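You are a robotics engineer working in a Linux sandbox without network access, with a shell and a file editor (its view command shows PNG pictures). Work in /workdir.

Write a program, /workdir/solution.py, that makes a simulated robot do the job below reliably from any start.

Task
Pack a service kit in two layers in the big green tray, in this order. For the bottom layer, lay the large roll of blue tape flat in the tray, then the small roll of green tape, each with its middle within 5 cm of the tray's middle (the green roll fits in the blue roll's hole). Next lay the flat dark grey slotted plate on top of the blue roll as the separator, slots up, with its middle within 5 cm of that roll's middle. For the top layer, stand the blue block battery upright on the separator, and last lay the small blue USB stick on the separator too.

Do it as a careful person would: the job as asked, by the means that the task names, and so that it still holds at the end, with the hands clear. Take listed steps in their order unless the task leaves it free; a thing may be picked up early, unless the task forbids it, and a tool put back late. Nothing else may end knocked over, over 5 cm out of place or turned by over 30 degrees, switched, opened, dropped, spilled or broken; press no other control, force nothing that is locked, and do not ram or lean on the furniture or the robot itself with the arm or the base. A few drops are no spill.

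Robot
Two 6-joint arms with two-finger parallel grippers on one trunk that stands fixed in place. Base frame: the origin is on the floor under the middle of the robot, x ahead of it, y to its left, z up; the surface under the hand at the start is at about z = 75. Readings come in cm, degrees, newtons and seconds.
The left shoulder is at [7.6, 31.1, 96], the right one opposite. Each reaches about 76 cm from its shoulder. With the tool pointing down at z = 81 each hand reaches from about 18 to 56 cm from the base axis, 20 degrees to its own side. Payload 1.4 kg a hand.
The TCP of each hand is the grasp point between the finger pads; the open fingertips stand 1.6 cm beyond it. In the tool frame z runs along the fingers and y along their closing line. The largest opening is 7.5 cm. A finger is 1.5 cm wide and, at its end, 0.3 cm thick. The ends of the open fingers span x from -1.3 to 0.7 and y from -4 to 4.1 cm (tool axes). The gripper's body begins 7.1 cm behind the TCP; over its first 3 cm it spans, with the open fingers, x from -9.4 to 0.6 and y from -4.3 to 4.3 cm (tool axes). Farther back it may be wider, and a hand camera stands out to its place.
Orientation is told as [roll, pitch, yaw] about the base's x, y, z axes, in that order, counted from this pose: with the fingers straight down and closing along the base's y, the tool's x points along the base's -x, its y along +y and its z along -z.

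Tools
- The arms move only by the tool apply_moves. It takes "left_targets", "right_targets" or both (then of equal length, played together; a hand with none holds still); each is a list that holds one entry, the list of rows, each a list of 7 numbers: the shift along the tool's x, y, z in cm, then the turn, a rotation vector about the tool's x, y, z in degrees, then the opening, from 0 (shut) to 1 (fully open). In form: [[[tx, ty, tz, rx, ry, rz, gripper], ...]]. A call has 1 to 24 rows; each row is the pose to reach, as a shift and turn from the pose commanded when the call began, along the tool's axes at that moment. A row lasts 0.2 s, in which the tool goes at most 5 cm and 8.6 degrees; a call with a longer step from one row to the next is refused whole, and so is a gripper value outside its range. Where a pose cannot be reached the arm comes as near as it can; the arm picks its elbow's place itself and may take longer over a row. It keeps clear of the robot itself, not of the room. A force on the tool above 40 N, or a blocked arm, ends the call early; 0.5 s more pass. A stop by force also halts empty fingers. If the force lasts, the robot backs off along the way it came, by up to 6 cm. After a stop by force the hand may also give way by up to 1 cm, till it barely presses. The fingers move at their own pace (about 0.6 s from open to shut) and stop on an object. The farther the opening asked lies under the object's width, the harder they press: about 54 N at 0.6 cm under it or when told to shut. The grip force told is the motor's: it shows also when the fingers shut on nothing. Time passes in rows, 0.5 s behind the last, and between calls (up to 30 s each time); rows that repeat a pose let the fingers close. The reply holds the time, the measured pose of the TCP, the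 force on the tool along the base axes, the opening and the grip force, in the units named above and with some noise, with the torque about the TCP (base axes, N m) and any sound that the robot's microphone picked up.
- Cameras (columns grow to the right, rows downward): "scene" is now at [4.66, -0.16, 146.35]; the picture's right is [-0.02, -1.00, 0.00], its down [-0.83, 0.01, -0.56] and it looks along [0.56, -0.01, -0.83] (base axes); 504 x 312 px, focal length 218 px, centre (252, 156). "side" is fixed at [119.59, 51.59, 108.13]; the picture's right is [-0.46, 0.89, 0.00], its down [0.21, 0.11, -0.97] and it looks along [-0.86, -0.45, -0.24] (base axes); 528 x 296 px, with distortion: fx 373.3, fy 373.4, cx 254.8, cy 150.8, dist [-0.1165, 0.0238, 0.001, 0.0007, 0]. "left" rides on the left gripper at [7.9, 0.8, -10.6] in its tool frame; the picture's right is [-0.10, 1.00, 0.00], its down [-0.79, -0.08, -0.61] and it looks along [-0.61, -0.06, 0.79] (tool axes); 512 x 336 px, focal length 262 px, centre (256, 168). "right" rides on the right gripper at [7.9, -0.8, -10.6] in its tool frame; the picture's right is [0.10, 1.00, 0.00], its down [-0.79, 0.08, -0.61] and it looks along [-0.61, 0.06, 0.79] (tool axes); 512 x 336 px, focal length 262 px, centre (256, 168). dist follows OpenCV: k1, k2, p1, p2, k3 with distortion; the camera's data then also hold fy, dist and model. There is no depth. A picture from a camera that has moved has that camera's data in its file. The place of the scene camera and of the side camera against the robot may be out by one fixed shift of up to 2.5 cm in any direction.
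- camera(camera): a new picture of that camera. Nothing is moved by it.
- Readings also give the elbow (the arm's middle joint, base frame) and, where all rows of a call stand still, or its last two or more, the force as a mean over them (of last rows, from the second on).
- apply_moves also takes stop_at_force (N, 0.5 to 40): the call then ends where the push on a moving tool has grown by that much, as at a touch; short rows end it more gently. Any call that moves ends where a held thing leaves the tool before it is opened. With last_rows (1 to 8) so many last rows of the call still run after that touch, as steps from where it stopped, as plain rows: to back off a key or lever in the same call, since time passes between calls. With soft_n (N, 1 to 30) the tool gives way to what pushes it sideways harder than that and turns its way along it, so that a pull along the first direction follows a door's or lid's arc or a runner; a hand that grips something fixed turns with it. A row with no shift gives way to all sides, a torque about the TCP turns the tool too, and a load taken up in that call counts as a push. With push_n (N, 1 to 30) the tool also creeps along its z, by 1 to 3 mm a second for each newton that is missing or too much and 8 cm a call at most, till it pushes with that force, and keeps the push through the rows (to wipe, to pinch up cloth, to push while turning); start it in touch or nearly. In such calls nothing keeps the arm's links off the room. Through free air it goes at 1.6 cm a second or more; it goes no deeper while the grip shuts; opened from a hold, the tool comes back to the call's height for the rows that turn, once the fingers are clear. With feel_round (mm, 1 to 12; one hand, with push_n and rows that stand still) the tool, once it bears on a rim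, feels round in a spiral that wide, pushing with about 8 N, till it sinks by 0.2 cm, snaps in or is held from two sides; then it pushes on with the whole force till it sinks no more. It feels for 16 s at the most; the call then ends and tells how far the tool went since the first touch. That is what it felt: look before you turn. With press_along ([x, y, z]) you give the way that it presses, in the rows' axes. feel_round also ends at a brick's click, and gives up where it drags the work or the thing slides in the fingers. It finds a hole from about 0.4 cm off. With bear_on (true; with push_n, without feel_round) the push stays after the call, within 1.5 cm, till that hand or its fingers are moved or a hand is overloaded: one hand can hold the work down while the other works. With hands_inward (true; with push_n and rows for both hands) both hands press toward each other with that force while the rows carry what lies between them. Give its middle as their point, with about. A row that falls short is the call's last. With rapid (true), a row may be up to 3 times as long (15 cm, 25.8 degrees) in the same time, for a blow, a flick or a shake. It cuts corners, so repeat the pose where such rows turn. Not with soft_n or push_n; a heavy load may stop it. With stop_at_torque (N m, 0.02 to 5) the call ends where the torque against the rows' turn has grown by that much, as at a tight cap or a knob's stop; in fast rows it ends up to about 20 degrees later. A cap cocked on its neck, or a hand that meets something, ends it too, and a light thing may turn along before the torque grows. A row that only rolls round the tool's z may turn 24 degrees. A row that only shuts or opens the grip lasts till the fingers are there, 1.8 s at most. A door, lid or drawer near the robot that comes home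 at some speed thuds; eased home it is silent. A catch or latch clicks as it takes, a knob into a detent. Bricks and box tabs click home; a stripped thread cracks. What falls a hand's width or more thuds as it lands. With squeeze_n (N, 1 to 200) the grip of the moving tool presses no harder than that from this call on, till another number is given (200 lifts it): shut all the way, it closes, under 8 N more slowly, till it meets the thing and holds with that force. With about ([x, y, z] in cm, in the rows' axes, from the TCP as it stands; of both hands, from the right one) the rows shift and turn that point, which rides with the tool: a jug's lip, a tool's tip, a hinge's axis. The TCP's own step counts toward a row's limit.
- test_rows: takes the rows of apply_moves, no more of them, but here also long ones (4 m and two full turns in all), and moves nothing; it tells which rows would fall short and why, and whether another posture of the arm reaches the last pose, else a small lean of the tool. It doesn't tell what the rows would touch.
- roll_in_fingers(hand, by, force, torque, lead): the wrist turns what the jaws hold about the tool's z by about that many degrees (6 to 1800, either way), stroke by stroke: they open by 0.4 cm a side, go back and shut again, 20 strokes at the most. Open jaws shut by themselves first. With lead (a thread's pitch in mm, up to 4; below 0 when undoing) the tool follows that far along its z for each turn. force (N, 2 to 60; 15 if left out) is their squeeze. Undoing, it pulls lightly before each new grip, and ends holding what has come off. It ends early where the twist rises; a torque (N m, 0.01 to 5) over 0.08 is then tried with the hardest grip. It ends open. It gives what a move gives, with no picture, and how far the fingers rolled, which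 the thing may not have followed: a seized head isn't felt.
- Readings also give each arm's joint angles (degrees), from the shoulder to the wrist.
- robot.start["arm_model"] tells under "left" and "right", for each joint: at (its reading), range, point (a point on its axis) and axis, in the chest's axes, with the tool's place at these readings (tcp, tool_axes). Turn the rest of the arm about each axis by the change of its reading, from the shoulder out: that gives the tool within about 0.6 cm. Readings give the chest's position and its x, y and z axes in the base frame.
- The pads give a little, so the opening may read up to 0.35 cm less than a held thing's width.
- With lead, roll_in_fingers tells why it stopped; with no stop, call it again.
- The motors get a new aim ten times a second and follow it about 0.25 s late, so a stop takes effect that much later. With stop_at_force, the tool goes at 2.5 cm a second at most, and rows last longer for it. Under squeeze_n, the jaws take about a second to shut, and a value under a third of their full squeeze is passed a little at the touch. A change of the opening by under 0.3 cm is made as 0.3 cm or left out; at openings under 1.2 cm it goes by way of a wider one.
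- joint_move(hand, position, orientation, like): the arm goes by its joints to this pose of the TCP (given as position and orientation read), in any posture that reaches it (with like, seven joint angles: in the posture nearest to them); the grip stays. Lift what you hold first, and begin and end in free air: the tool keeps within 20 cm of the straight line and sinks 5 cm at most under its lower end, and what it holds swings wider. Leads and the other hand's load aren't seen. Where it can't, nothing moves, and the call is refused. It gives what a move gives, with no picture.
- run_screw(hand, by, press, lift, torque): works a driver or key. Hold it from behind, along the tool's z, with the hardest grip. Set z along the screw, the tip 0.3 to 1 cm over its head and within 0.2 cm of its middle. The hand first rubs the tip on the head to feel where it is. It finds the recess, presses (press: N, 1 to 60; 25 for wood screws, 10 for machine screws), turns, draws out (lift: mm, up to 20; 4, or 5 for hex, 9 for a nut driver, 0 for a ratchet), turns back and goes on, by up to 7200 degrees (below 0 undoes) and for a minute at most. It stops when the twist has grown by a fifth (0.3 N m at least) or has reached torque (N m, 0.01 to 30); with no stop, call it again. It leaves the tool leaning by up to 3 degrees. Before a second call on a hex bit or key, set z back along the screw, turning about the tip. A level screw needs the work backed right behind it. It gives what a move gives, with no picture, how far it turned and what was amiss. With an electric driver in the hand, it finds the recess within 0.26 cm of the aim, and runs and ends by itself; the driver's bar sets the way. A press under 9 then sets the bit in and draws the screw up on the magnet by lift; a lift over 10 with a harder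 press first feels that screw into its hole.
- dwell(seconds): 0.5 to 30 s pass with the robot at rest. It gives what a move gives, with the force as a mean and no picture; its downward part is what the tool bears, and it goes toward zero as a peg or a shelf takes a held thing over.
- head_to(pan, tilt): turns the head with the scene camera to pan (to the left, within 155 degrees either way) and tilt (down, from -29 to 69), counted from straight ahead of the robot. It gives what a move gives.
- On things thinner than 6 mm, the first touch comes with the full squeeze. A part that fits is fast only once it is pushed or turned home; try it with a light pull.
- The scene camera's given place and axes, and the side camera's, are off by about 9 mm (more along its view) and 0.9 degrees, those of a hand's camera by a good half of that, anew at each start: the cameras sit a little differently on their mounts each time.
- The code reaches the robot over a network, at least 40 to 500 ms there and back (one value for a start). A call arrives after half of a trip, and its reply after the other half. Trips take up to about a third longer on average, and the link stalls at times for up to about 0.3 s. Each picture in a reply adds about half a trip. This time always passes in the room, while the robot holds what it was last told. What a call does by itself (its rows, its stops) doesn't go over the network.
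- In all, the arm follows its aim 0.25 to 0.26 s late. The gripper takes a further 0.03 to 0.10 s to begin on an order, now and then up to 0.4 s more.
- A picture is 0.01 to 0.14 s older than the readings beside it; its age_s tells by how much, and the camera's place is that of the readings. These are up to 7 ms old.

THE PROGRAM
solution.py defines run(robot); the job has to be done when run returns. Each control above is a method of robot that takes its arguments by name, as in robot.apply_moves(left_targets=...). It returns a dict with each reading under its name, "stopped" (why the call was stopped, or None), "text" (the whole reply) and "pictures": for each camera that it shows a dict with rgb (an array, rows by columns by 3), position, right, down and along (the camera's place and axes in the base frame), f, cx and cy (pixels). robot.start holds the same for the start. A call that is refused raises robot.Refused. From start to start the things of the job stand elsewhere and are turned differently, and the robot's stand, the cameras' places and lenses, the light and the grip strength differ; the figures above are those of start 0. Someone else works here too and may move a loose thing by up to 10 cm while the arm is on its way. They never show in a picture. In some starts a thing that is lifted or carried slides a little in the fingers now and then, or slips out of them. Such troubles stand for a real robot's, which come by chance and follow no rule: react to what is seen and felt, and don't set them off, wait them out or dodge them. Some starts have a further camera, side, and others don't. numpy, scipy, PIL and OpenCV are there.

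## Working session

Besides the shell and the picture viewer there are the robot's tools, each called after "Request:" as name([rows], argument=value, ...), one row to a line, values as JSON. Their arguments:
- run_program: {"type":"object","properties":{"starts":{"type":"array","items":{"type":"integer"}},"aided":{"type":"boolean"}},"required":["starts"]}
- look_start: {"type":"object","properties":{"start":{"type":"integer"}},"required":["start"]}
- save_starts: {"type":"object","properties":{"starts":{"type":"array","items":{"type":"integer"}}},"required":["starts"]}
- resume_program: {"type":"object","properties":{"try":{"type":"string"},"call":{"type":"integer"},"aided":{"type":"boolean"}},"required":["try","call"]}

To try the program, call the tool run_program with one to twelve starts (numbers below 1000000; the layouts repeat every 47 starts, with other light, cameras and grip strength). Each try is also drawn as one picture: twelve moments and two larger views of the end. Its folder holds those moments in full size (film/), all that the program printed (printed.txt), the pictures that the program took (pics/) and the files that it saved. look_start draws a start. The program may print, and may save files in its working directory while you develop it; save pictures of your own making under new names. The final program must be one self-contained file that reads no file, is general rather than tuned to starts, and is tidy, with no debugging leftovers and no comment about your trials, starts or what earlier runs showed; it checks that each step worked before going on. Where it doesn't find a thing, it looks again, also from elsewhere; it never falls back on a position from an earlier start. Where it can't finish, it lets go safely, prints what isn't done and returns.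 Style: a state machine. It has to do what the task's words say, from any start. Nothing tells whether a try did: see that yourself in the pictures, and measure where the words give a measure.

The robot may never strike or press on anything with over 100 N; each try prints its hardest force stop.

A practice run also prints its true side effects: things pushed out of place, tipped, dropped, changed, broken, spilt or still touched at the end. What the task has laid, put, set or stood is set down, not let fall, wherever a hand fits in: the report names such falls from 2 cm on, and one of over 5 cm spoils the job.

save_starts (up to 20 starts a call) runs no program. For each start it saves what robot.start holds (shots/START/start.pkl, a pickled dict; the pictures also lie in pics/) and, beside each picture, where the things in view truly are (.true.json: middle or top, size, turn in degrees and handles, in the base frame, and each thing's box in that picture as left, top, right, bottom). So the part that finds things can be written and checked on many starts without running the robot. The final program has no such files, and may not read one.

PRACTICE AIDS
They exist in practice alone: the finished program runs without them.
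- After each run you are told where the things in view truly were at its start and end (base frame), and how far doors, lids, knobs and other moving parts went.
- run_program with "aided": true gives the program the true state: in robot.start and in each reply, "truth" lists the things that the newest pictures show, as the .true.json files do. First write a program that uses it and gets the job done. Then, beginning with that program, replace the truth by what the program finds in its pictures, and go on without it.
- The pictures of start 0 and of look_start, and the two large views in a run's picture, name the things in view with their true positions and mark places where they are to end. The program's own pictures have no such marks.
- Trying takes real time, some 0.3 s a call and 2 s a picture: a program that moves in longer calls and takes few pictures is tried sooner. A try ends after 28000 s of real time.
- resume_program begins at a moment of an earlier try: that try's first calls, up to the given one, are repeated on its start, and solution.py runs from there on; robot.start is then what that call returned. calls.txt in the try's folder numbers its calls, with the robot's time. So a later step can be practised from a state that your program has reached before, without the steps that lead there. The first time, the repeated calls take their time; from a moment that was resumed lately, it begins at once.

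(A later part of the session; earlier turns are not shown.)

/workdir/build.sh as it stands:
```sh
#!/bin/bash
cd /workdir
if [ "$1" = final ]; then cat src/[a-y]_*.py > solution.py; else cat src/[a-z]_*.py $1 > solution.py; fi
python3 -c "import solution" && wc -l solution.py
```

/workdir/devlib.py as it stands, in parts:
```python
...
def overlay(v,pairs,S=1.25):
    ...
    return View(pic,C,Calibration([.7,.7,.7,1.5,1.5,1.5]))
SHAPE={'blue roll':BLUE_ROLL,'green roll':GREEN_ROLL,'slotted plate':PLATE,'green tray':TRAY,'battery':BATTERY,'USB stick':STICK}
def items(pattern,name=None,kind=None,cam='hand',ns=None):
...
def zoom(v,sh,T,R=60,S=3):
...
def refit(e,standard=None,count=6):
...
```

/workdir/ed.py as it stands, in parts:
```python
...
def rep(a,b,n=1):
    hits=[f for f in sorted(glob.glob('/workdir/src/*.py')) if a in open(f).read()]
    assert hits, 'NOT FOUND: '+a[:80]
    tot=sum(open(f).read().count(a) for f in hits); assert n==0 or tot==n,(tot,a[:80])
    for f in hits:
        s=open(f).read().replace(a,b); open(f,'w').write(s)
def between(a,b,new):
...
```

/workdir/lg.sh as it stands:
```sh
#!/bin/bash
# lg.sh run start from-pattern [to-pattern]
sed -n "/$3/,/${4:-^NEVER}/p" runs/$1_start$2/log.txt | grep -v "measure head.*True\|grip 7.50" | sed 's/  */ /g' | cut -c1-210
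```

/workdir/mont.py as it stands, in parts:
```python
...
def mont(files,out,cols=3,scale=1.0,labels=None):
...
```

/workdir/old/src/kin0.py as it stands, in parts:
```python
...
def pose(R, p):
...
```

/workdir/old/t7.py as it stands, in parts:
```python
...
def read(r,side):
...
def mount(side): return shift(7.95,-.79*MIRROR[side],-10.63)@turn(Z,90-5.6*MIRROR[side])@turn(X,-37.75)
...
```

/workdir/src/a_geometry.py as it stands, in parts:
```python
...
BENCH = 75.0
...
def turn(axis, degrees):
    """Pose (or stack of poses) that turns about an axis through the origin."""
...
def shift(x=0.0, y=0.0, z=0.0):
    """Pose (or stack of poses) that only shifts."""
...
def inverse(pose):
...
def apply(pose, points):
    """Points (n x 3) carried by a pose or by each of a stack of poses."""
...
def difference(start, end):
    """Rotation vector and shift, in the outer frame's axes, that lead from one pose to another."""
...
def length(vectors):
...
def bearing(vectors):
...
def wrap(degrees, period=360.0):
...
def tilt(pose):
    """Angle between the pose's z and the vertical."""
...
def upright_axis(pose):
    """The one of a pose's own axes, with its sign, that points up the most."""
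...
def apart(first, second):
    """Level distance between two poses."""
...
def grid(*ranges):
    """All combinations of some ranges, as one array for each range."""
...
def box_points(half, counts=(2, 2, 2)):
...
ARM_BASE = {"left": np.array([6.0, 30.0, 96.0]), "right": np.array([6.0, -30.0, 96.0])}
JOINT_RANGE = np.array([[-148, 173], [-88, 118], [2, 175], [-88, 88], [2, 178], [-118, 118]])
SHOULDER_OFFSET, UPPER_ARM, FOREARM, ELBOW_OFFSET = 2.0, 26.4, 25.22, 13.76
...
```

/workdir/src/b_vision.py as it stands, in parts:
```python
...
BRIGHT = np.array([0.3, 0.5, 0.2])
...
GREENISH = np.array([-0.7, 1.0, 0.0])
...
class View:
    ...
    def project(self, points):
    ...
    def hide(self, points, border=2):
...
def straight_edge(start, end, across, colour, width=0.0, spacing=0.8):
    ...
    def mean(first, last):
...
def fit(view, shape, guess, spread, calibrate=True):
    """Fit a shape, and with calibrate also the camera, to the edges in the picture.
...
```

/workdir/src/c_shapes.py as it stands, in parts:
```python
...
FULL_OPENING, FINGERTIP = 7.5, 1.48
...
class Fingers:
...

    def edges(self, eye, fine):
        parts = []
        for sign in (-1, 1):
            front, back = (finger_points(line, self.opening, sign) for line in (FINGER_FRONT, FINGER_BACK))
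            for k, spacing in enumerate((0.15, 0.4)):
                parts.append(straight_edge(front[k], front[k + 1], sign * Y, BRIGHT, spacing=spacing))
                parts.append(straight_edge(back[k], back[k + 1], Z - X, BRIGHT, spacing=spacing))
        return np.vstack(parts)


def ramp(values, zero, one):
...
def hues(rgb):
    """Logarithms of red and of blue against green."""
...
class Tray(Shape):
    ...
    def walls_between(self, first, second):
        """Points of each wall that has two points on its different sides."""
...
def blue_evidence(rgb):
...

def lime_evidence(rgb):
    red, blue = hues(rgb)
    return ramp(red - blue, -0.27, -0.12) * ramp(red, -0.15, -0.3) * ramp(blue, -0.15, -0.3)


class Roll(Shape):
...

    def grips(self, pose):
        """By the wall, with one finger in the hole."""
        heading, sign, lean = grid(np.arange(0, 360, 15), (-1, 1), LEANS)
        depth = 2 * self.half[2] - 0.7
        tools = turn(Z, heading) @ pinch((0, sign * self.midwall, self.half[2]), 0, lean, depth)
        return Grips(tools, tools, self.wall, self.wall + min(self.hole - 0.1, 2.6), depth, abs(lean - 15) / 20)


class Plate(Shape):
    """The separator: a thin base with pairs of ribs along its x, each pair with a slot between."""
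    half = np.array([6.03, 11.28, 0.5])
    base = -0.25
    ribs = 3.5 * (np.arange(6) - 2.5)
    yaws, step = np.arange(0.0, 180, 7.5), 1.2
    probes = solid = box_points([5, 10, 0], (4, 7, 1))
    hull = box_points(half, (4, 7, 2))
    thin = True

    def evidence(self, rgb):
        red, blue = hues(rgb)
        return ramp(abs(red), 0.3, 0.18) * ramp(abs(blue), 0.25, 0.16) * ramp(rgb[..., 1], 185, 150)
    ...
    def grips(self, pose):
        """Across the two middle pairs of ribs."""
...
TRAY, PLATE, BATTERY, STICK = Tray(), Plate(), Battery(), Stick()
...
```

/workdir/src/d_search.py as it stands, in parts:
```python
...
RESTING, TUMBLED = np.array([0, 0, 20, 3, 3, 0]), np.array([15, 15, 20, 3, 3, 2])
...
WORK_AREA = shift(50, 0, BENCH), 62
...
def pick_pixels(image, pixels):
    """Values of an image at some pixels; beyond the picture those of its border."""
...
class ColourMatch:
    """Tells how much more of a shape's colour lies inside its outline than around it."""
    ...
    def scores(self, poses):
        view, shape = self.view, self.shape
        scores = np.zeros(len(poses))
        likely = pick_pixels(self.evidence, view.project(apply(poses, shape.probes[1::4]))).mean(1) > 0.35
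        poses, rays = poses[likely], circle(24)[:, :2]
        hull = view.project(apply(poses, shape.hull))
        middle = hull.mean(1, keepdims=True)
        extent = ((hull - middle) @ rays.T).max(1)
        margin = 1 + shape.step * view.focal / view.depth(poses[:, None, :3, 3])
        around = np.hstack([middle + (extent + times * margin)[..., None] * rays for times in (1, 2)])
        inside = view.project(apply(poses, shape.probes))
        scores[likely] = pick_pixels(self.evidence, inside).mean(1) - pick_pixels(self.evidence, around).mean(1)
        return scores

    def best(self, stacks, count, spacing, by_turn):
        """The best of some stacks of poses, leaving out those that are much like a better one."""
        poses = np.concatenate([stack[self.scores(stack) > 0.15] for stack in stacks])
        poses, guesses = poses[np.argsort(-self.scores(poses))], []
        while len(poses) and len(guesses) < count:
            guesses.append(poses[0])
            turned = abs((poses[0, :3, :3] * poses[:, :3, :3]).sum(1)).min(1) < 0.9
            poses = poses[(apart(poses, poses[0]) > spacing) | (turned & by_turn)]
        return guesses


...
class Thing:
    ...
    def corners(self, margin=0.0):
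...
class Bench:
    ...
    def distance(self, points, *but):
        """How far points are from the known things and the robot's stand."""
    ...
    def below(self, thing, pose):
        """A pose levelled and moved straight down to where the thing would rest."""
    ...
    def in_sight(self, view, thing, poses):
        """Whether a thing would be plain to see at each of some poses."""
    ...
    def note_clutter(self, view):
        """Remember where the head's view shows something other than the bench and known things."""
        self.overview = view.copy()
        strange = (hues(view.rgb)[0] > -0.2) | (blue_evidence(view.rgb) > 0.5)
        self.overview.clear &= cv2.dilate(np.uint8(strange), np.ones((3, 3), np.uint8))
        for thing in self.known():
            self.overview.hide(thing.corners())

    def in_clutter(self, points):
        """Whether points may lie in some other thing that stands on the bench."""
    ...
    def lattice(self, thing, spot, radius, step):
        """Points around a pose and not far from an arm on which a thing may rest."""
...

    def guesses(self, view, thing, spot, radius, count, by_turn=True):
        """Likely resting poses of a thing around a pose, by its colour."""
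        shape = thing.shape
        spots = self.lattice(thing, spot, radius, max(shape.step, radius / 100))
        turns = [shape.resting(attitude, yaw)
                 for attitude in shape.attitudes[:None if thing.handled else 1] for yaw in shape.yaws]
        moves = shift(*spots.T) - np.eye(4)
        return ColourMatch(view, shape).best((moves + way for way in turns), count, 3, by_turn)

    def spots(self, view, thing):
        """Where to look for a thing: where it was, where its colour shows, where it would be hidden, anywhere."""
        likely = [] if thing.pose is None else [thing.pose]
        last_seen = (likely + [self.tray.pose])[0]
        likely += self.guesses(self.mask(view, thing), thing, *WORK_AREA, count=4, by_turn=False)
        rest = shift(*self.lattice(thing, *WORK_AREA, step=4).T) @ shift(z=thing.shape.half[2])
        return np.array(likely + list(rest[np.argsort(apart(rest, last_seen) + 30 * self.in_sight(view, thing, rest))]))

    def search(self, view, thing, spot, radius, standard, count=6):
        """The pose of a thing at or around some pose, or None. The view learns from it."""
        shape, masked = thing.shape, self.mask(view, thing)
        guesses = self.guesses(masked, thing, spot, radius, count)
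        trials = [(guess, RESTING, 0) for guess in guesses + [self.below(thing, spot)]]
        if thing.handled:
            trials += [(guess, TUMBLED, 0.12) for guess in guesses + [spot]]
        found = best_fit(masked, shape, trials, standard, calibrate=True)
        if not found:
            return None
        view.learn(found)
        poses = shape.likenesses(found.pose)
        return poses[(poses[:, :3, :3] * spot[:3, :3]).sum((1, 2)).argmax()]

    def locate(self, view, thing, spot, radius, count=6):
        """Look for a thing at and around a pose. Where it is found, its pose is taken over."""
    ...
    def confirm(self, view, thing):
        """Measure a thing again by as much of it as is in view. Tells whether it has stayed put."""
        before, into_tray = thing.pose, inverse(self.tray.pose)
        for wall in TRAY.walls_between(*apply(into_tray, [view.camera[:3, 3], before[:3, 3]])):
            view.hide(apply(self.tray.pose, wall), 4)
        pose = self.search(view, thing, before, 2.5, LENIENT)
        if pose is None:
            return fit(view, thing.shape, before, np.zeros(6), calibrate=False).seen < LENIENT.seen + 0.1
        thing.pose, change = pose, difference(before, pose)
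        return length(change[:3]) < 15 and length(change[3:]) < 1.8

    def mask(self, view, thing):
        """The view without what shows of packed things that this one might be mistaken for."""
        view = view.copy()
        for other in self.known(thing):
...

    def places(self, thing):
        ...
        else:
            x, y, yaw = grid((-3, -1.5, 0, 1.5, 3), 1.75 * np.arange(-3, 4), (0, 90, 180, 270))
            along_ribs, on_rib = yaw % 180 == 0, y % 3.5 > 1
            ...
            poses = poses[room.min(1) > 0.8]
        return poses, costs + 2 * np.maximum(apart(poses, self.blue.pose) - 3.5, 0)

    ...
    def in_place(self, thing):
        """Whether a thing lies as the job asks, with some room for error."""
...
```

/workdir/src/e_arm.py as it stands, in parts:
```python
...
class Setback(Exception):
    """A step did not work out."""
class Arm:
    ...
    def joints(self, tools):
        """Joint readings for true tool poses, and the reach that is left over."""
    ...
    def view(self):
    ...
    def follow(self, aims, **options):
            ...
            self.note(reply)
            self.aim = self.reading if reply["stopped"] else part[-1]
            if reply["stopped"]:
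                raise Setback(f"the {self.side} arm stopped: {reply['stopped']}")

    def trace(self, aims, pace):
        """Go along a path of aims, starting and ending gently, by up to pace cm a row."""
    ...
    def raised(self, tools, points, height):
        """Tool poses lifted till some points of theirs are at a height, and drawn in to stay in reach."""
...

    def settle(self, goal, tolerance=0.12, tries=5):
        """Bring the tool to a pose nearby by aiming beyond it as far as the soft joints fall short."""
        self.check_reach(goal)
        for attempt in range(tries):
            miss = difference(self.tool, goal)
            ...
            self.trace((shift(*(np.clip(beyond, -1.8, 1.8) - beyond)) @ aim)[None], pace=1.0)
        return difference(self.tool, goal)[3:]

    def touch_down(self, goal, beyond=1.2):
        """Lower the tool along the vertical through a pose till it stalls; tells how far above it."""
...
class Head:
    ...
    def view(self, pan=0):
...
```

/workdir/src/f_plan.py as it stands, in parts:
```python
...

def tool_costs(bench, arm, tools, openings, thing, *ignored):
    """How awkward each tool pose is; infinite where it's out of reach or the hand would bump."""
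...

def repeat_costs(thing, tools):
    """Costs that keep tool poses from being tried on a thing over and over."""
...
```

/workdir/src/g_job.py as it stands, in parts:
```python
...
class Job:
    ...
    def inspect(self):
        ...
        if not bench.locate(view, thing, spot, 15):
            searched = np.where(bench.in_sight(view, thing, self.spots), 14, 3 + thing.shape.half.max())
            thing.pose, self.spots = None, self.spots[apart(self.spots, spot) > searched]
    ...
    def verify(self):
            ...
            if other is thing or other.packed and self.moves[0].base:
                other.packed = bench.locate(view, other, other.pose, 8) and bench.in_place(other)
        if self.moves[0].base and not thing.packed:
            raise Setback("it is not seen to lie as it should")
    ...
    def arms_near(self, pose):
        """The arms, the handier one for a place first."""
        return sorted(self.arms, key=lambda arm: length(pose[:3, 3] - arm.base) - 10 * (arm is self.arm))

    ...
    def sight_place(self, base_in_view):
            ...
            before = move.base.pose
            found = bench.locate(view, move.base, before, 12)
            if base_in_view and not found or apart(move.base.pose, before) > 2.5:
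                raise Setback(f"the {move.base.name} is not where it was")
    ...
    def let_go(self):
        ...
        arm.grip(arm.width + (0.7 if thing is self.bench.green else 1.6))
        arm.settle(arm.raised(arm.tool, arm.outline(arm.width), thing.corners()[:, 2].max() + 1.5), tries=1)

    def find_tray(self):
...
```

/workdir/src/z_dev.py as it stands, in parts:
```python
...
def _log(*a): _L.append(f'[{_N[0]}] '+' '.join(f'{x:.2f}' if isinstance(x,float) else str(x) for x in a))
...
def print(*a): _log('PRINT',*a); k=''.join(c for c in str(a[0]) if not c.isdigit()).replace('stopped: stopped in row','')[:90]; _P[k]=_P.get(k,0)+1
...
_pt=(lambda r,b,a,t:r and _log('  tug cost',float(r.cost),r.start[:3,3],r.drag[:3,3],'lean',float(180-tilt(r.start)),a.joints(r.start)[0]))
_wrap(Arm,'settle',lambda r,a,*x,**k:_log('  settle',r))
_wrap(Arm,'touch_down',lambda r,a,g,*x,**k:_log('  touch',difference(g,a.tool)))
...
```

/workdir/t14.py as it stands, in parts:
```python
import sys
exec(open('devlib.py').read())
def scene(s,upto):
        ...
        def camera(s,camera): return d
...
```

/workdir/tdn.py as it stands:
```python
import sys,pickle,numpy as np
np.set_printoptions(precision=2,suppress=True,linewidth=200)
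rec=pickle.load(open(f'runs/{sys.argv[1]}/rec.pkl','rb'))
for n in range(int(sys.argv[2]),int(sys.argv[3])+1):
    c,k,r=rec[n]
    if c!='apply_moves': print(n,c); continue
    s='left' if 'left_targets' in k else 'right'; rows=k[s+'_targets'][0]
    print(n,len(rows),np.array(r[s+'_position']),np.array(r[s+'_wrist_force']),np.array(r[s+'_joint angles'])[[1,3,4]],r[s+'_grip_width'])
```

```bash
cd /workdir && cat > /tmp/e.py <<'E'
import sys; sys.path.insert(0,'/workdir')
from ed import *
rep('''            self.aim = self.reading if reply["stopped"] else part[-1]
            if reply["stopped"]:
                raise Setback(f"the {self.side} arm stopped: {reply['stopped']}")
''','''            miss = difference(self.reading, part[-1])
            astray = length(miss[:3]) > 10 or length(miss[3:]) > 4.5
            trouble = reply["stopped"] or astray and "it does not follow its aim"
            self.aim = self.reading if trouble or "out of reach" in reply["text"] else part[-1]
            if trouble:
                raise Setback(f"the {self.side} arm: {trouble}")
''')
rep("JOINT_RANGE = np.array([[-148, 173], [-88, 118], [2, 175],","JOINT_RANGE = np.array([[-100, 75], [-88, 118], [2, 160],")
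rep('''        return difference(self.tool, goal)[3:]

    def touch_down''','''        if length((goal - self.tool)[:3, 3]) > 0.9:
            raise Setback(f"the {self.side} hand is held up")

    def touch_down''')
rep('''        arm.settle(arm.raised(arm.tool, arm.outline(arm.width), thing.corners()[:, 2].max() + 1.5), tries=1)
''','''        clear = arm.raised(arm.tool, arm.outline(arm.width), thing.corners()[:, 2].max() + 1.5)
        arm.trace([shift(*(clear - arm.tool)[:3, 3]) @ arm.aim], pace=1.0)
''')
rep("def settle(self, goal, tolerance=0.12, tries=5):","def settle(self, goal, tolerance=0.12):")
rep("for attempt in range(tries):","for attempt in range(5):")
rep("_log('  settle',r)","_log('  settle',(x[0]-a.tool)[:3,3])")
rep('''        return sorted(self.arms, key=lambda arm: length(pose[:3, 3] - arm.base) - 10 * (arm is self.arm))''',
'''        return sorted(self.arms, key=lambda arm: (max(length(pose[:3, 3] - arm.base), 60), arm is not self.arm))''')
# plate edges
between('''    def edges(self, eye, fine):
        wide, long, top''','''    def grips(self, pose):
        """Across the two''','''    def blocks(self, eye, points):
        """Whether the lines of sight through some points meet the plate."""
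        heights = np.linspace(-self.half[2], self.half[2], 13)[:, None]
        x, y, z = np.moveaxis(eye + (points - eye) * ((heights - eye[2]) / (points[:, 2] - eye[2]))[..., None], -1, 0)
        in_rib = abs(y[..., None] - self.ribs).min(-1) < self.rib_half
        return ((abs(x) < self.half[0]) & (abs(y) < self.half[1]) & (in_rib | (z <= self.base))).any(0)

    def edges(self, eye, fine):
        wide, long, top = self.half
        outline, inner = [], []
        for sign in (-1, 1):
            side, end = X * sign * wide, Y * sign * long
            for level in (Z * (0.05 - top), Z * self.base):
                outline.append(straight_edge(end + level - side, end + level + side, sign * Y, GREENISH))
                outline.append(straight_edge(side + level - end, side + level + end, sign * X, GREENISH, spacing=0.45))
            for rib in self.ribs:
                first, last = (side + [0, rib + way * self.rib_half, top] for way in (-1, 1))
                outline.append(straight_edge(first, last, sign * X, GREENISH, spacing=0.45))
                facing = np.sign(eye[1] - rib)
                corner = last if facing > 0 else first
                outline.append(straight_edge(corner, corner - Z * 0.6, sign * X, GREENISH))
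        for rib in self.ribs if fine else ():
            facing = np.sign(eye[1] - rib) * (abs(eye[1] - rib) > 0.5 * eye[2])
            middle = np.array([0, rib + facing * self.rib_half, top])
            look = (-facing * Y, BRIGHT) if facing else (Y, -BRIGHT, self.slot)
            inner.append(straight_edge(middle - wide * X, middle + wide * X, *look))
        outline = np.vstack(outline)
        return np.vstack([outline[~self.blocks(eye, outline[:, :3] + 0.12 * outline[:, 6:9])]] + inner)

''')
rep('''    base = -0.25
''','''    base, rib_half, slot = -0.25, 0.65, 0.27
''')
between('''            x, y, yaw = grid((-3, -1.5, 0, 1.5, 3), 1.75''','''        return poses, costs + 2''','''            x, y, yaw = grid((-2.5, 0, 2.5), 1.75 * np.arange(-3, 4), np.arange(0, 360, 22.5))
            poses = base @ shift(x, y, rise) @ turn(Z, yaw) @ shift(*-STICK.middle)
            crossing, on_rib = abs(wrap(yaw, 180)), y % 3.5 > 1
            room = BATTERY.distance(apply(inverse(self.battery.pose) @ poses, box_points(STICK.half, (6, 2, 1))))
            steady = np.where(on_rib, crossing == 0, crossing > 40) & (room.min(1) > 0.8)
            poses, costs = poses[steady], 0.8 * ramp(crossing[steady], 70, 0)
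''')
rep('''        likely = pick_pixels(self.evidence, view.project(apply(poses, shape.probes[1::4]))).mean(1) > 0.35''',
'''        likely = pick_pixels(self.evidence, view.project(apply(poses, shape.probes[1::4]))).mean(1) > 0.32''')
E
cp -r src old/src_011; python3 /tmp/e.py && ./build.sh && cat > t15.py <<'E'
# plate fits from hand views: error relative to the held thing / truth
import sys
exec(open('devlib.py').read().replace("'src/","'"+(sys.argv[2] if len(sys.argv)>2 else 'src')+"/"))
A=[]
for e in items(sys.argv[1],'slotted plate','rest'):
    if e['true'] is None or '.23#' in e['tag']: continue
    r=refit(e)
    if not r: print(e['tag'],'none',end='; '); continue
    d=(inverse(e['true'])@r.pose)[:3,3]; A.append([r.support,r.seen,*abs(d)])
    if r.support<.8 or abs(d[:2]).max()>.9: print(e['tag'],np.array(A[-1]),end='; ')
print(); print(len(A)); print(np.percentile(A,[0,3,10,50,90,97,100],axis=0).T)
E
(python3 t15.py '011*' old/src_011 > /tmp/o1 & python3 t15.py '011*' > /tmp/o2; wait); cat /tmp/o1 /tmp/o2
```

```text
1573 solution.py
011.19#393 none; 011.2#107 none; 011.2#302 none; 011.3#196 [0.74 0.52 0.14 1.24 0.  ]; 011.3#203 none; 011.3#222 [0.68 0.7  0.06 0.9  0.  ]; 011.32#214 [0.71 0.79 0.3  0.1  0.  ]; 011.5#275 [0.75 0.78 0.23 0.16 0.  ]; 
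107
[[0.68 0.77 0.9  0.97 1.   1.   1.  ]
 [0.44 0.5  0.55 0.79 0.96 1.   1.  ]
 [0.   0.02 0.07 0.26 0.44 0.5  0.59]
 [0.   0.02 0.04 0.17 0.41 0.53 1.24]
 [0.   0.   0.   0.   0.   0.   0.  ]]
011.2#107 none; 011.2#302 none; 011.32#214 [0.68 0.73 0.37 0.11 0.  ]; 011.5#275 [0.73 0.74 0.36 0.12 0.  ]; 
109
[[0.68 0.85 0.89 0.97 1.   1.   1.  ]
 [0.36 0.41 0.44 0.69 0.97 1.   1.  ]
 [0.01 0.04 0.08 0.27 0.5  0.57 0.81]
 [0.01 0.02 0.05 0.17 0.4  0.44 0.57]
 [0.   0.   0.   0.   0.   0.   0.64]]
```

```bash
cd /workdir && cat > /tmp/a.py <<'E'
exec(open('devlib.py').read())
ims=[];labs=[]
for pat,ns,name in (('011_start2',[302],'slotted plate'),('011_start32',[214],'slotted plate'),('011_start5',[275],'slotted plate'),('011_start19',[393],'slotted plate')):
    for e in items(pat,name,'rest',ns=ns):
        r=refit(e); T=r.pose if r else e['true']
        ims.append(overlay(e['bench'].mask(e['view'],e['thing']),[(e['thing'].shape,T)],1.25)[:260]); labs.append(e['tag']+(f' {r.support:.2f} {r.seen:.1f} {r.colour:.2f} z{T[2,3]:.1f}' if r else ''))
mont(ims,'v/a.png',2,1,labs)
e=list(items('011_start5','battery','rest',ns=[193]))[0]; b,t,v=e['bench'],e['thing'],e['view']; m=b.mask(v,t)
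for g in b.guesses(m,t,e['guesses'][0],8,6)+[b.below(t,e['guesses'][0])]:
    r=fit(m,BATTERY,g,RESTING); print(g[:3,3],round(tilt(g)),r.pose[:3,3],round(bearing(r.pose[:3,0])),r.support,ColourMatch(m,BATTERY).scores(r.pose[None]))
E
python3 /tmp/a.py
```

```text
[52.38  8.97 81.3 ] 0 [52.56  9.2  81.3 ] 43 0.8064516129032258 [0.93]
[53.58 10.17 80.2 ] 90 [53.44  9.94 80.2 ] -58 0.7903225806451613 [0.99]
[52.38  8.97 81.3 ] 0 [52.58  9.18 81.3 ] 42 0.8064516129032258 [0.93]
[56.78 12.57 76.7 ] 90 [55.82 12.02 76.7 ] -30 0.5967741935483871 [0.95]
[52.38  8.97 81.3 ] 0 [52.01  9.42 81.3 ] 90 0.532258064516129 [0.68]
[52.78  9.37 81.3 ] 0 [52.69  9.68 81.3 ] 134 0.43548387096774194 [0.6]
[52.38  9.37 81.3 ] 0 [52.56  9.2  81.3 ] 43 0.8064516129032258 [0.93]
```

View /workdir/v/a.png

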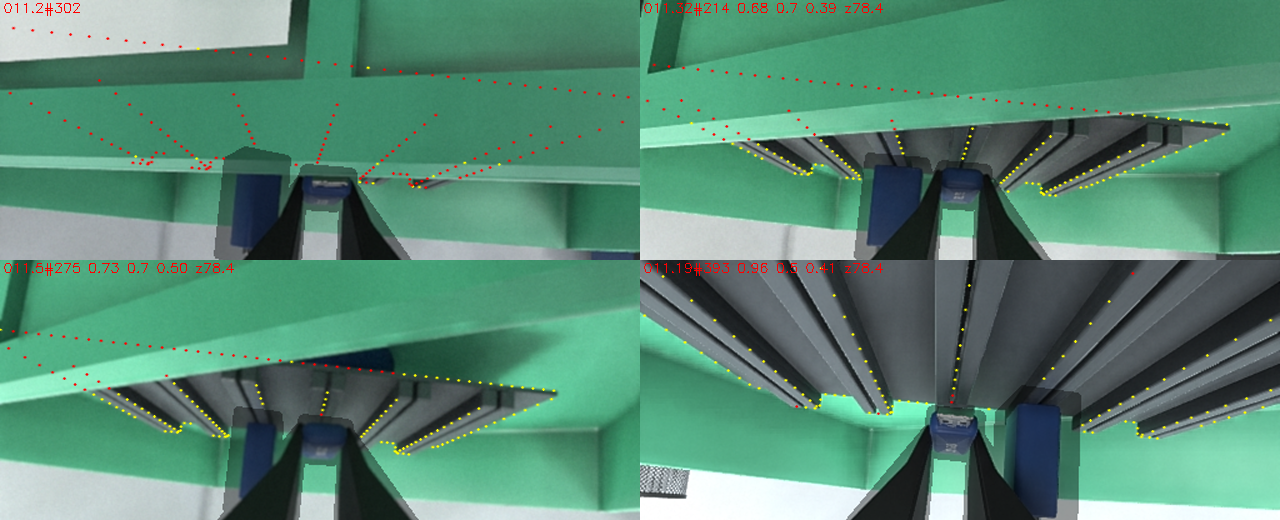

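```bash
cd /workdir && cat > /tmp/e.py <<'E'
import sys; sys.path.insert(0,'/workdir')
from ed import *
between('''def tool_costs(''','''def repeat_costs''','''def tool_costs(bench, arm, tools, openings, *ignored):
    """How awkward each tool pose is; infinite where it's out of reach or the hand would bump."""
    slack = np.minimum(arm.slack(tools), arm.slack(shift(z=9) @ tools) + 1.2)
    costs, fine = np.full(len(tools), np.inf), slack > 0.5
    tools, outline = tools[fine], arm.outline(np.broadcast_to(openings, fine.shape)[fine])
    points = apply(tools, outline)
    over_bench = np.where(outline[..., 2] < -3, points[..., 2] - BENCH, np.inf)
    room = np.minimum(bench.distance(points, *ignored), over_bench - 0.5).min(1)
    cramped = np.where(room > 0.25, np.maximum(2 - room, 0) ** 2, np.inf) + np.sqrt(bench.in_clutter(points).sum(1))
    strained = np.maximum(1.5 - slack[fine], 0) + abs(arm.joints(tools)[0][:, 4:] - [90, 0]).sum(1) / 150
    line_of_sight = apply(tools, np.linspace(arm.mount[:3, 3], FINGERTIP * Z, 14))
    costs[fine] = cramped + strained + 1.5 * (bench.distance(line_of_sight, *ignored) < 0.2).any(1)
    return costs


''')
rep('''        before, into_tray = thing.pose, inverse(self.tray.pose)
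        for wall in TRAY.walls_between(*apply(into_tray, [view.camera[:3, 3], before[:3, 3]])):
            view.hide(apply(self.tray.pose, wall), 4)
''','''        before = thing.pose
        self.hide_walls(view, before)
''')
rep('''    def mask(self''','''    def hide_walls(self, view, pose):
        """Take those walls of the tray out of a view that stand between the camera and a pose."""
        for wall in TRAY.walls_between(*apply(inverse(self.tray.pose), [view.camera[:3, 3], pose[:3, 3]])):
            view.hide(apply(self.tray.pose, wall), 4)

    def mask(self''')
rep('''            found = bench.locate(view, move.base, before, 12)
''','''            bench.hide_walls(view, before)
            found = bench.locate(view, move.base, before, 12)
''')
rep('''        guesses = self.guesses(masked, thing, spot, radius, count)
        trials = [(guess, RESTING, 0) for guess in guesses + [self.below(thing, spot)]]
        if thing.handled:
            trials += [(guess, TUMBLED, 0.12) for guess in guesses + [spot]]
''','''        guesses = self.guesses(masked, thing, spot, radius, count) + [self.below(thing, spot)]
        trials = [(guess, RESTING, 0.05 * (upright_axis(guess) @ upright_axis(spot) == 0)) for guess in guesses]
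        if thing.handled:
            trials += [(guess, TUMBLED, handicap + 0.12) for guess, _, handicap in trials + [(spot, None, 0)]]
''')
rep('''                other.packed = bench.locate(view, other, other.pose, 8) and bench.in_place(other)
''','''                before = other.pose
                found = bench.locate(view, other, before, 8)
                other.packed = found and apart(other.pose, before) < 1.2 and bench.in_place(other)
''')
E
python3 /tmp/e.py && ./build.sh && cat > t16.py <<'E'
import sys
exec(open('devlib.py').read())
def rank(b,v,t,true):
    m=b.mask(v,t); g=b.guesses(m,t,*WORK_AREA,count=8,by_turn=False); sc=ColourMatch(m,t.shape).scores(np.array(g)) if g else []
    k=[i for i,x in enumerate(g) if apart(x,true)<5]
    return f'{k[0]}/{len(g)}:{sc[k[0]]:.2f}' if k else f'MISS/{len(g)}'
for d in sorted(glob.glob('runs/'+sys.argv[1])):
    o=d[5:]
    E=list(items(d[5:],'slotted plate',cam='head'))
    for name,prev in (('battery','slotted plate'),('USB stick','battery')):
        for e in E:
            if e['known'][prev][1] and name in e['truth']:
                b=e['bench']; t=[x for x in b.kit if x.name==name][0]; o+=' '+rank(b,e['view'],t,shift(*e['truth'][name]['centre'])); break
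    print(o,end=' | ')
E
python3 t16.py '0[01][189]*'
```

```text
1581 solution.py
008_start0 | 008_start1 | 008_start10 | 008_start11 | 008_start12 | 008_start13 | 008_start14 | 008_start15 | 008_start16 | 008_start7 | 008_start8 | 008_start9 | 009_start1 3/8:0.53 2/8:0.64 | 009_start12 3/8:0.54 7/8:0.50 | 009_start14 0/8:0.89 3/8:0.62 | 009_start19 0/8:0.79 2/8:0.64 | 009_start2 | 009_start23 0/8:0.81 4/8:0.45 | 009_start3 0/8:0.90 0/8:0.95 | 009_start32 0/8:0.88 0/8:0.86 | 009_start4 0/8:0.91 0/8:0.84 | 009_start5 2/8:0.66 3/7:0.56 | 009_start6 MISS/8 | 009_start8 0/8:0.81 0/8:0.75 | 011_start16 0/8:0.80 0/8:0.90 | 011_start19 0/8:0.86 0/8:0.72 | 011_start2 0/8:0.79 4/8:0.45 | 011_start23 0/8:0.78 4/8:0.45 | 011_start28 2/8:0.62 0/8:0.75 | 011_start3 0/8:0.89 0/8:0.93 | 011_start30 0/8:0.90 2/8:0.68 | 011_start32 0/8:0.86 0/8:0.76 | 011_start33 2/8:0.53 0/8:0.78 | 011_start4 0/8:0.89 0/8:0.85 | 011_start5 2/8:0.64 4/8:0.56 | 011_start6 MISS/8 0/8:0.68 | 
```

```bash
cd /workdir && cat > /tmp/e.py <<'E'
import sys; sys.path.insert(0,'/workdir')
from ed import *
between('''    def spots(self''','''    def search(self''','''    def spots(self, view, thing):
        """Where to look for a thing: where it was, where its colour shows, where it would be hidden, anywhere."""
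        likely = [] if thing.pose is None else [thing.pose]
        last_seen = (likely + [self.tray.pose])[0]
        likely += self.guesses(self.mask(view, thing), thing, *WORK_AREA, count=5, spacing=7, by_turn=False)
        points = self.lattice(thing, *WORK_AREA, step=4)
        on_bench = pick_pixels(is_green(view.rgb), view.project(points))
        rest = shift(*points[np.where(points[:, 2] > BENCH, thing.handled, on_bench)].T) @ shift(z=thing.shape.half[2])
        return np.array(likely + list(rest[np.argsort(apart(rest, last_seen) + 30 * self.in_sight(view, thing, rest))]))

''')
rep("def guesses(self, view, thing, spot, radius, count, by_turn=True):","def guesses(self, view, thing, spot, radius, count, spacing=3, by_turn=True):")
rep("count, 3, by_turn)","count, spacing, by_turn)")
rep('''        strange = (hues(view.rgb)[0] > -0.2) | (blue_evidence(view.rgb) > 0.5)
        self.overview.clear &= cv2.dilate(np.uint8(strange), np.ones((3, 3), np.uint8))
''','''        self.overview.clear &= cv2.dilate(np.uint8(~is_green(view.rgb)), np.ones((3, 3), np.uint8))
''')
rep('''def lime_evidence''','''def is_green(rgb):
    return (hues(rgb)[0] < -0.2) & (blue_evidence(rgb) < 0.5)


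def lime_evidence''')
rep("np.where(bench.in_sight(view, thing, self.spots), 14, 3 + thing.shape.half.max())","np.where(bench.in_sight(view, thing, self.spots), 12, 1.5 + thing.shape.half.max())")
E
python3 /tmp/e.py && ./build.sh; f() { grep -v "INSPECT\|SURVEY\|RECOVER\|head\|PLAN\|CARRY\|SET_DOWN\|GRASP\|VERIFY"; }; ./lg.sh 011 19 "SET_DOWN green" "INSPECT slot" | f | head -22;  ./lg.sh 011 19 "PLAN USB" | f | head -50
```

```text
1586 solution.py
[72] heldfit 0.89/0.6/0.75/0 d [ 0.02 -0.12 0. -0.02 0.17 -0.05] [55.7 8.7 82. ] yaw -41 tilt 0 ERR [0.1 0. 0.1] yaw 27 truetilt 1
[72] measure hand blue roll True 1.00/0.6/0.66/0 [55.74 8.35 76.65] yaw -56 tilt 0 ERR [ 0.14 -0.05 0.05] yaw 83 truetilt 0
[77] settle [0.02 0.04 0.05]
[79] heldfit 0.85/0.6/0.73/0 d [ 0. 0.13 0. 0.02 -0.02 -0.02] [55.54 7.93 79.98] yaw -41 tilt 0 ERR [ 0.14 -0.07 0.08] yaw 28 truetilt 1
[79] measure hand blue roll True 1.00/0.6/0.68/0 [55.79 8.36 76.65] yaw -56 tilt 0 ERR [ 0.19 -0.04 0.05] yaw 83 truetilt 0
[82] settle [-0.02 0.06 -0.14]
[92] touch [-0.42 -1.15 0.04 0.16 -0.08 2.15]
[92] PRINT green roll, set_down: it does not come to rest at the height of its place
[98] heldfit 0.87/0.6/0.73/0 d [-0.29 0.1 -0.01 -0.04 0.03 0.03] [55.79 8.31 82.06] yaw -41 tilt 0 ERR [ 0.19 0.21 -0.04] yaw 28 truetilt 0
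[98] measure hand blue roll True 1.00/0.6/0.64/0 [55.89 8.62 76.65] yaw -56 tilt 0 ERR [0.29 0.22 0.05] yaw 83 truetilt 0
[103] settle [ 0.05 -0.07 0.16]
[105] heldfit 0.84/0.6/0.71/0 d [ 0.14 0.01 -0. 0.01 -0. -0. ] [55.66 8.31 79.87] yaw -41 tilt 0 ERR [ 0.16 0.11 -0.03] yaw 28 truetilt 1
[105] measure hand blue roll True 1.00/0.6/0.66/0 [55.85 8.46 76.65] yaw -56 tilt 0 ERR [0.25 0.06 0.05] yaw 83 truetilt 0
[108] settle [ 0. -0.01 0.12]
[125] touch [-0.01 -0.28 -0.14 0.04 -0.03 -0.02]
[126] grip 2.11 2.07
[127] settle [ 0.66 -0.19 2.03]
[132] measure hand blue roll True 1.00/1.0/0.99/0 [55.7 8.38 76.65] yaw -56 tilt 0 ERR [ 0.2 -0.12 0.05] yaw 83 truetilt 0
[132] measure hand green roll True 0.72/1.0/0.98/0 [55.5 8.14 76.35] yaw -41 tilt 0 ERR [ 0.1 -0.16 0.05] yaw 26 truetilt 0
[337] plan right cost 5.87 lean 45.00 w 5.80 open 7.50 skew 0.00 q [ 10.05 78.3 33.82 23.07 65.29 -29.17] [ 33.43 50.1 81.56 -1.39 79.13 -12.97] place [-3. -2.8 0.95]
[341] confirm USB stick True 1.00/1.0/1.00/0 [ 73.07 -13.53 75.45] yaw 135 tilt 0 ERR [ 1.77 -0.03 0.05] yaw 1 truetilt 0
[341] PRINT USB stick, grasp: the right arm does not reach there
[348] measure hand USB stick True 1.00/1.0/0.91/0 [ 72.51 -14.5 75.45] yaw -45 tilt 0 ERR [ 1.21 -1. 0.05] yaw -179 truetilt 0
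[348] tug cost 6.01 [ 71.09 -11.9 76.55] [-0. -5.5 0. ] lean 45.00 [12.06 74.14 43.76 12.42 78.19 16.15]
[348] TUG USB stick
[352] confirm USB stick True 0.93/1.0/0.89/0 [ 72.89 -14.31 75.45] yaw -45 tilt 0 ERR [ 1.59 -0.81 0.05] yaw -179 truetilt 0
[354] settle [0.01 0.13 0.17]
[359] touch [ 0.22 0.04 -0.07 0.02 0.08 0.31]
[368] measure hand USB stick True 1.00/1.0/0.88/0 [ 72.16 -17.37 75.45] yaw 146 tilt 0 ERR [ 0.56 -0.17 0.05] yaw 1 truetilt 0
[368] plan right cost 4.50 lean 45.00 w 1.76 open 6.57 skew 24.00 q [ 13.97 74.2 42.53 15.19 105.82 15.23] [ 36.09 65.74 50.85 13.37 80.4 -11.06] place [ 3. -1.75 0.95]
[372] confirm USB stick True 0.95/1.0/0.87/0 [ 72.15 -17.27 75.45] yaw 146 tilt 0 ERR [ 0.55 -0.07 0.05] yaw 1 truetilt 0
[373] settle [0.04 0.02 0.34]
[374] settle [-0.12 -0. -0.24]
[380] touch [-0.07 -0. 0.08 0.09 0.02 -0.21]
[381] grip 0.00 1.66
[386] heldfit 1.00/0.2/0.69/0 d [-0.81 0.77 -0.04 0.12 0.14 -0.06] [59.26 9.07 81.31] yaw -132 tilt 2 ERR [0.46 0.37 0.11] yaw -1 truetilt 2
[386] measure hand slotted plate True 0.94/0.6/0.51/1 [55.95 8.47 78.4 ] yaw 48 tilt 0 ERR [0.35 0.27 0. ] yaw -180 truetilt 0
[391] settle [ 0.1 -0.01 0.25]
[393] heldfit 1.00/0.2/0.70/0 d [-0.24 0.25 -0.03 0.04 0.05 -0.01] [59.19 9.61 80.29] yaw -131 tilt 1 ERR [0.29 0.21 0.19] yaw -0 truetilt 1
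[393] measure hand slotted plate False none [55.95 8.47 78.4 ]
[395] settle [0.03 0.04 0.12]
[403] touch [ 1.06 -1.23 -0.05 0.26 0.15 0.57]
[404] grip 3.26 3.26
[405] settle [0.55 0.45 2.29]
[410] measure hand slotted plate True 0.90/0.9/0.78/0 [55.88 8.23 78.4 ] yaw 48 tilt 0 ERR [0.28 0.03 0. ] yaw -180 truetilt 0
[410] measure hand battery True 0.84/1.0/0.85/0 [57.82 12.57 80.2 ] yaw -46 tilt 90 ERR [ 1.42 0.47 -1.1 ] yaw 91 truetilt 0
[410] measure hand USB stick True 0.98/1.0/0.84/0 [57.49 12.36 80.85] yaw 29 tilt 22 ERR [-1.61 2.66 1.45] yaw 160 truetilt 0
[410] PRINT USB stick, verify: it is not seen to lie as it should
[416] measure hand battery True 0.81/1.0/0.83/1 [56.31 12.11 81.3 ] yaw -136 tilt 0 ERR [-0.09 0.01 0. ] yaw 1 truetilt 0
[421] measure hand USB stick False none [57.49 12.36 80.85]
[425] measure hand USB stick False none [ 79.76 -32.86 75.45]
[428] measure hand USB stick True 0.98/1.0/0.82/0 [59.96 10.38 79.35] yaw -131 tilt 0 ERR [ 0.86 0.68 -0.05] yaw 0 truetilt 0
[431] FINISH USB stick
[431] cal [-0.01 0.01 -0.01 -0.5 1.13 1.08 -0.35]
[431] cal [ 0.02 0.17 0.3 5.12 0.43 2.49 -0.01]
[431] final green tray [57.53 9.71 78.5 ] yaw -12 tilt 0 ERR [ 0.33 -0.29 0. ] yaw 0 truetilt 0
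[431] final blue roll [55.7 8.38 76.65] yaw -56 tilt 0 ERR [ 0.2 -0.12 0.05] yaw 83 truetilt 0
[431] final green roll [55.5 8.14 76.35] yaw -41 tilt 0 ERR [ 0.1 -0.16 0.05] yaw 26 truetilt 0
[431] final slotted plate [55.88 8.23 78.4 ] yaw 48 tilt 0 ERR [0.28 0.03 0. ] yaw -180 truetilt 0
[431] final battery [56.31 12.11 81.3 ] yaw -136 tilt 0 ERR [-0.09 0.01 0. ] yaw 1 truetilt 0
[431] final USB stick [59.96 10.38 79.35] yaw -131 tilt 0 ERR [ 0.86 0.68 -0.05] yaw 0 truetilt 0
[431] cpu 46.42
```

```bash
cd /workdir && cat > /tmp/a.py <<'E'
exec(open('devlib.py').read())
ims=[];labs=[]
for pat,ns,name in (('011_start5',[193,199],'battery'),('011_start19',[410,416],'battery'),('011_start19',[410],'USB stick'),('011_start19',[132],'green roll')):
    for e in items(pat,name,'rest',ns=ns):
        r=refit(e); T=r.pose if r else e['true']
        ims.append(zoom(e['view'],e['thing'].shape,T,52,4)); labs.append(e['tag']+(f' {r.support:.2f} {r.seen:.1f} {r.colour:.2f} tilt{tilt(T):.0f}' if r else ''))
mont(ims,'v/a.png',3,1,labs)
E
python3 /tmp/a.py; python3 tdn.py 011_start19 82 93
```

```text
82 2 [56.23 10.2  81.14] [ 2.9 -0.8 -0.2] [60.5 51.8 47.7] 1.41
83 1 [56.24 10.14 81.08] [ 4.1 -1.1  0.2] [60.5 52.  47.5] 1.41
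84 1 [56.1  10.21 80.73] [ 4.3 -0.6  0.1] [60.5 52.8 46.9] 1.41
85 1 [56.21 10.2  80.68] [ 4.3 -1.8  0.4] [60.5 52.9 46.5] 1.41
86 1 [56.3  10.17 80.65] [ 2.9 -0.1  0.7] [60.5 53.  46.2] 1.41
87 1 [56.08 10.29 80.13] [ 3. -1.  0.] [60.4 54.3 45.4] 1.41
88 1 [56.1  10.29 80.1 ] [-1.9  1.3 -0.7] [60.5 54.2 45.3] 1.41
89 1 [56.15 10.26 80.1 ] [-4.   1.7  1. ] [60.5 54.2 45.1] 1.41
90 1 [56.3  10.28 80.14] [-1.   0.5  0.2] [60.5 54.3 44.8] 1.41
91 1 [56.32 10.23 80.11] [-3.6  0.9  1.5] [60.5 54.3 44.7] 1.41
92 1 [56.37 10.18 80.04] [-6.4  1.9  1.5] [60.5 54.4 44.3] 1.41
93 dwell
```

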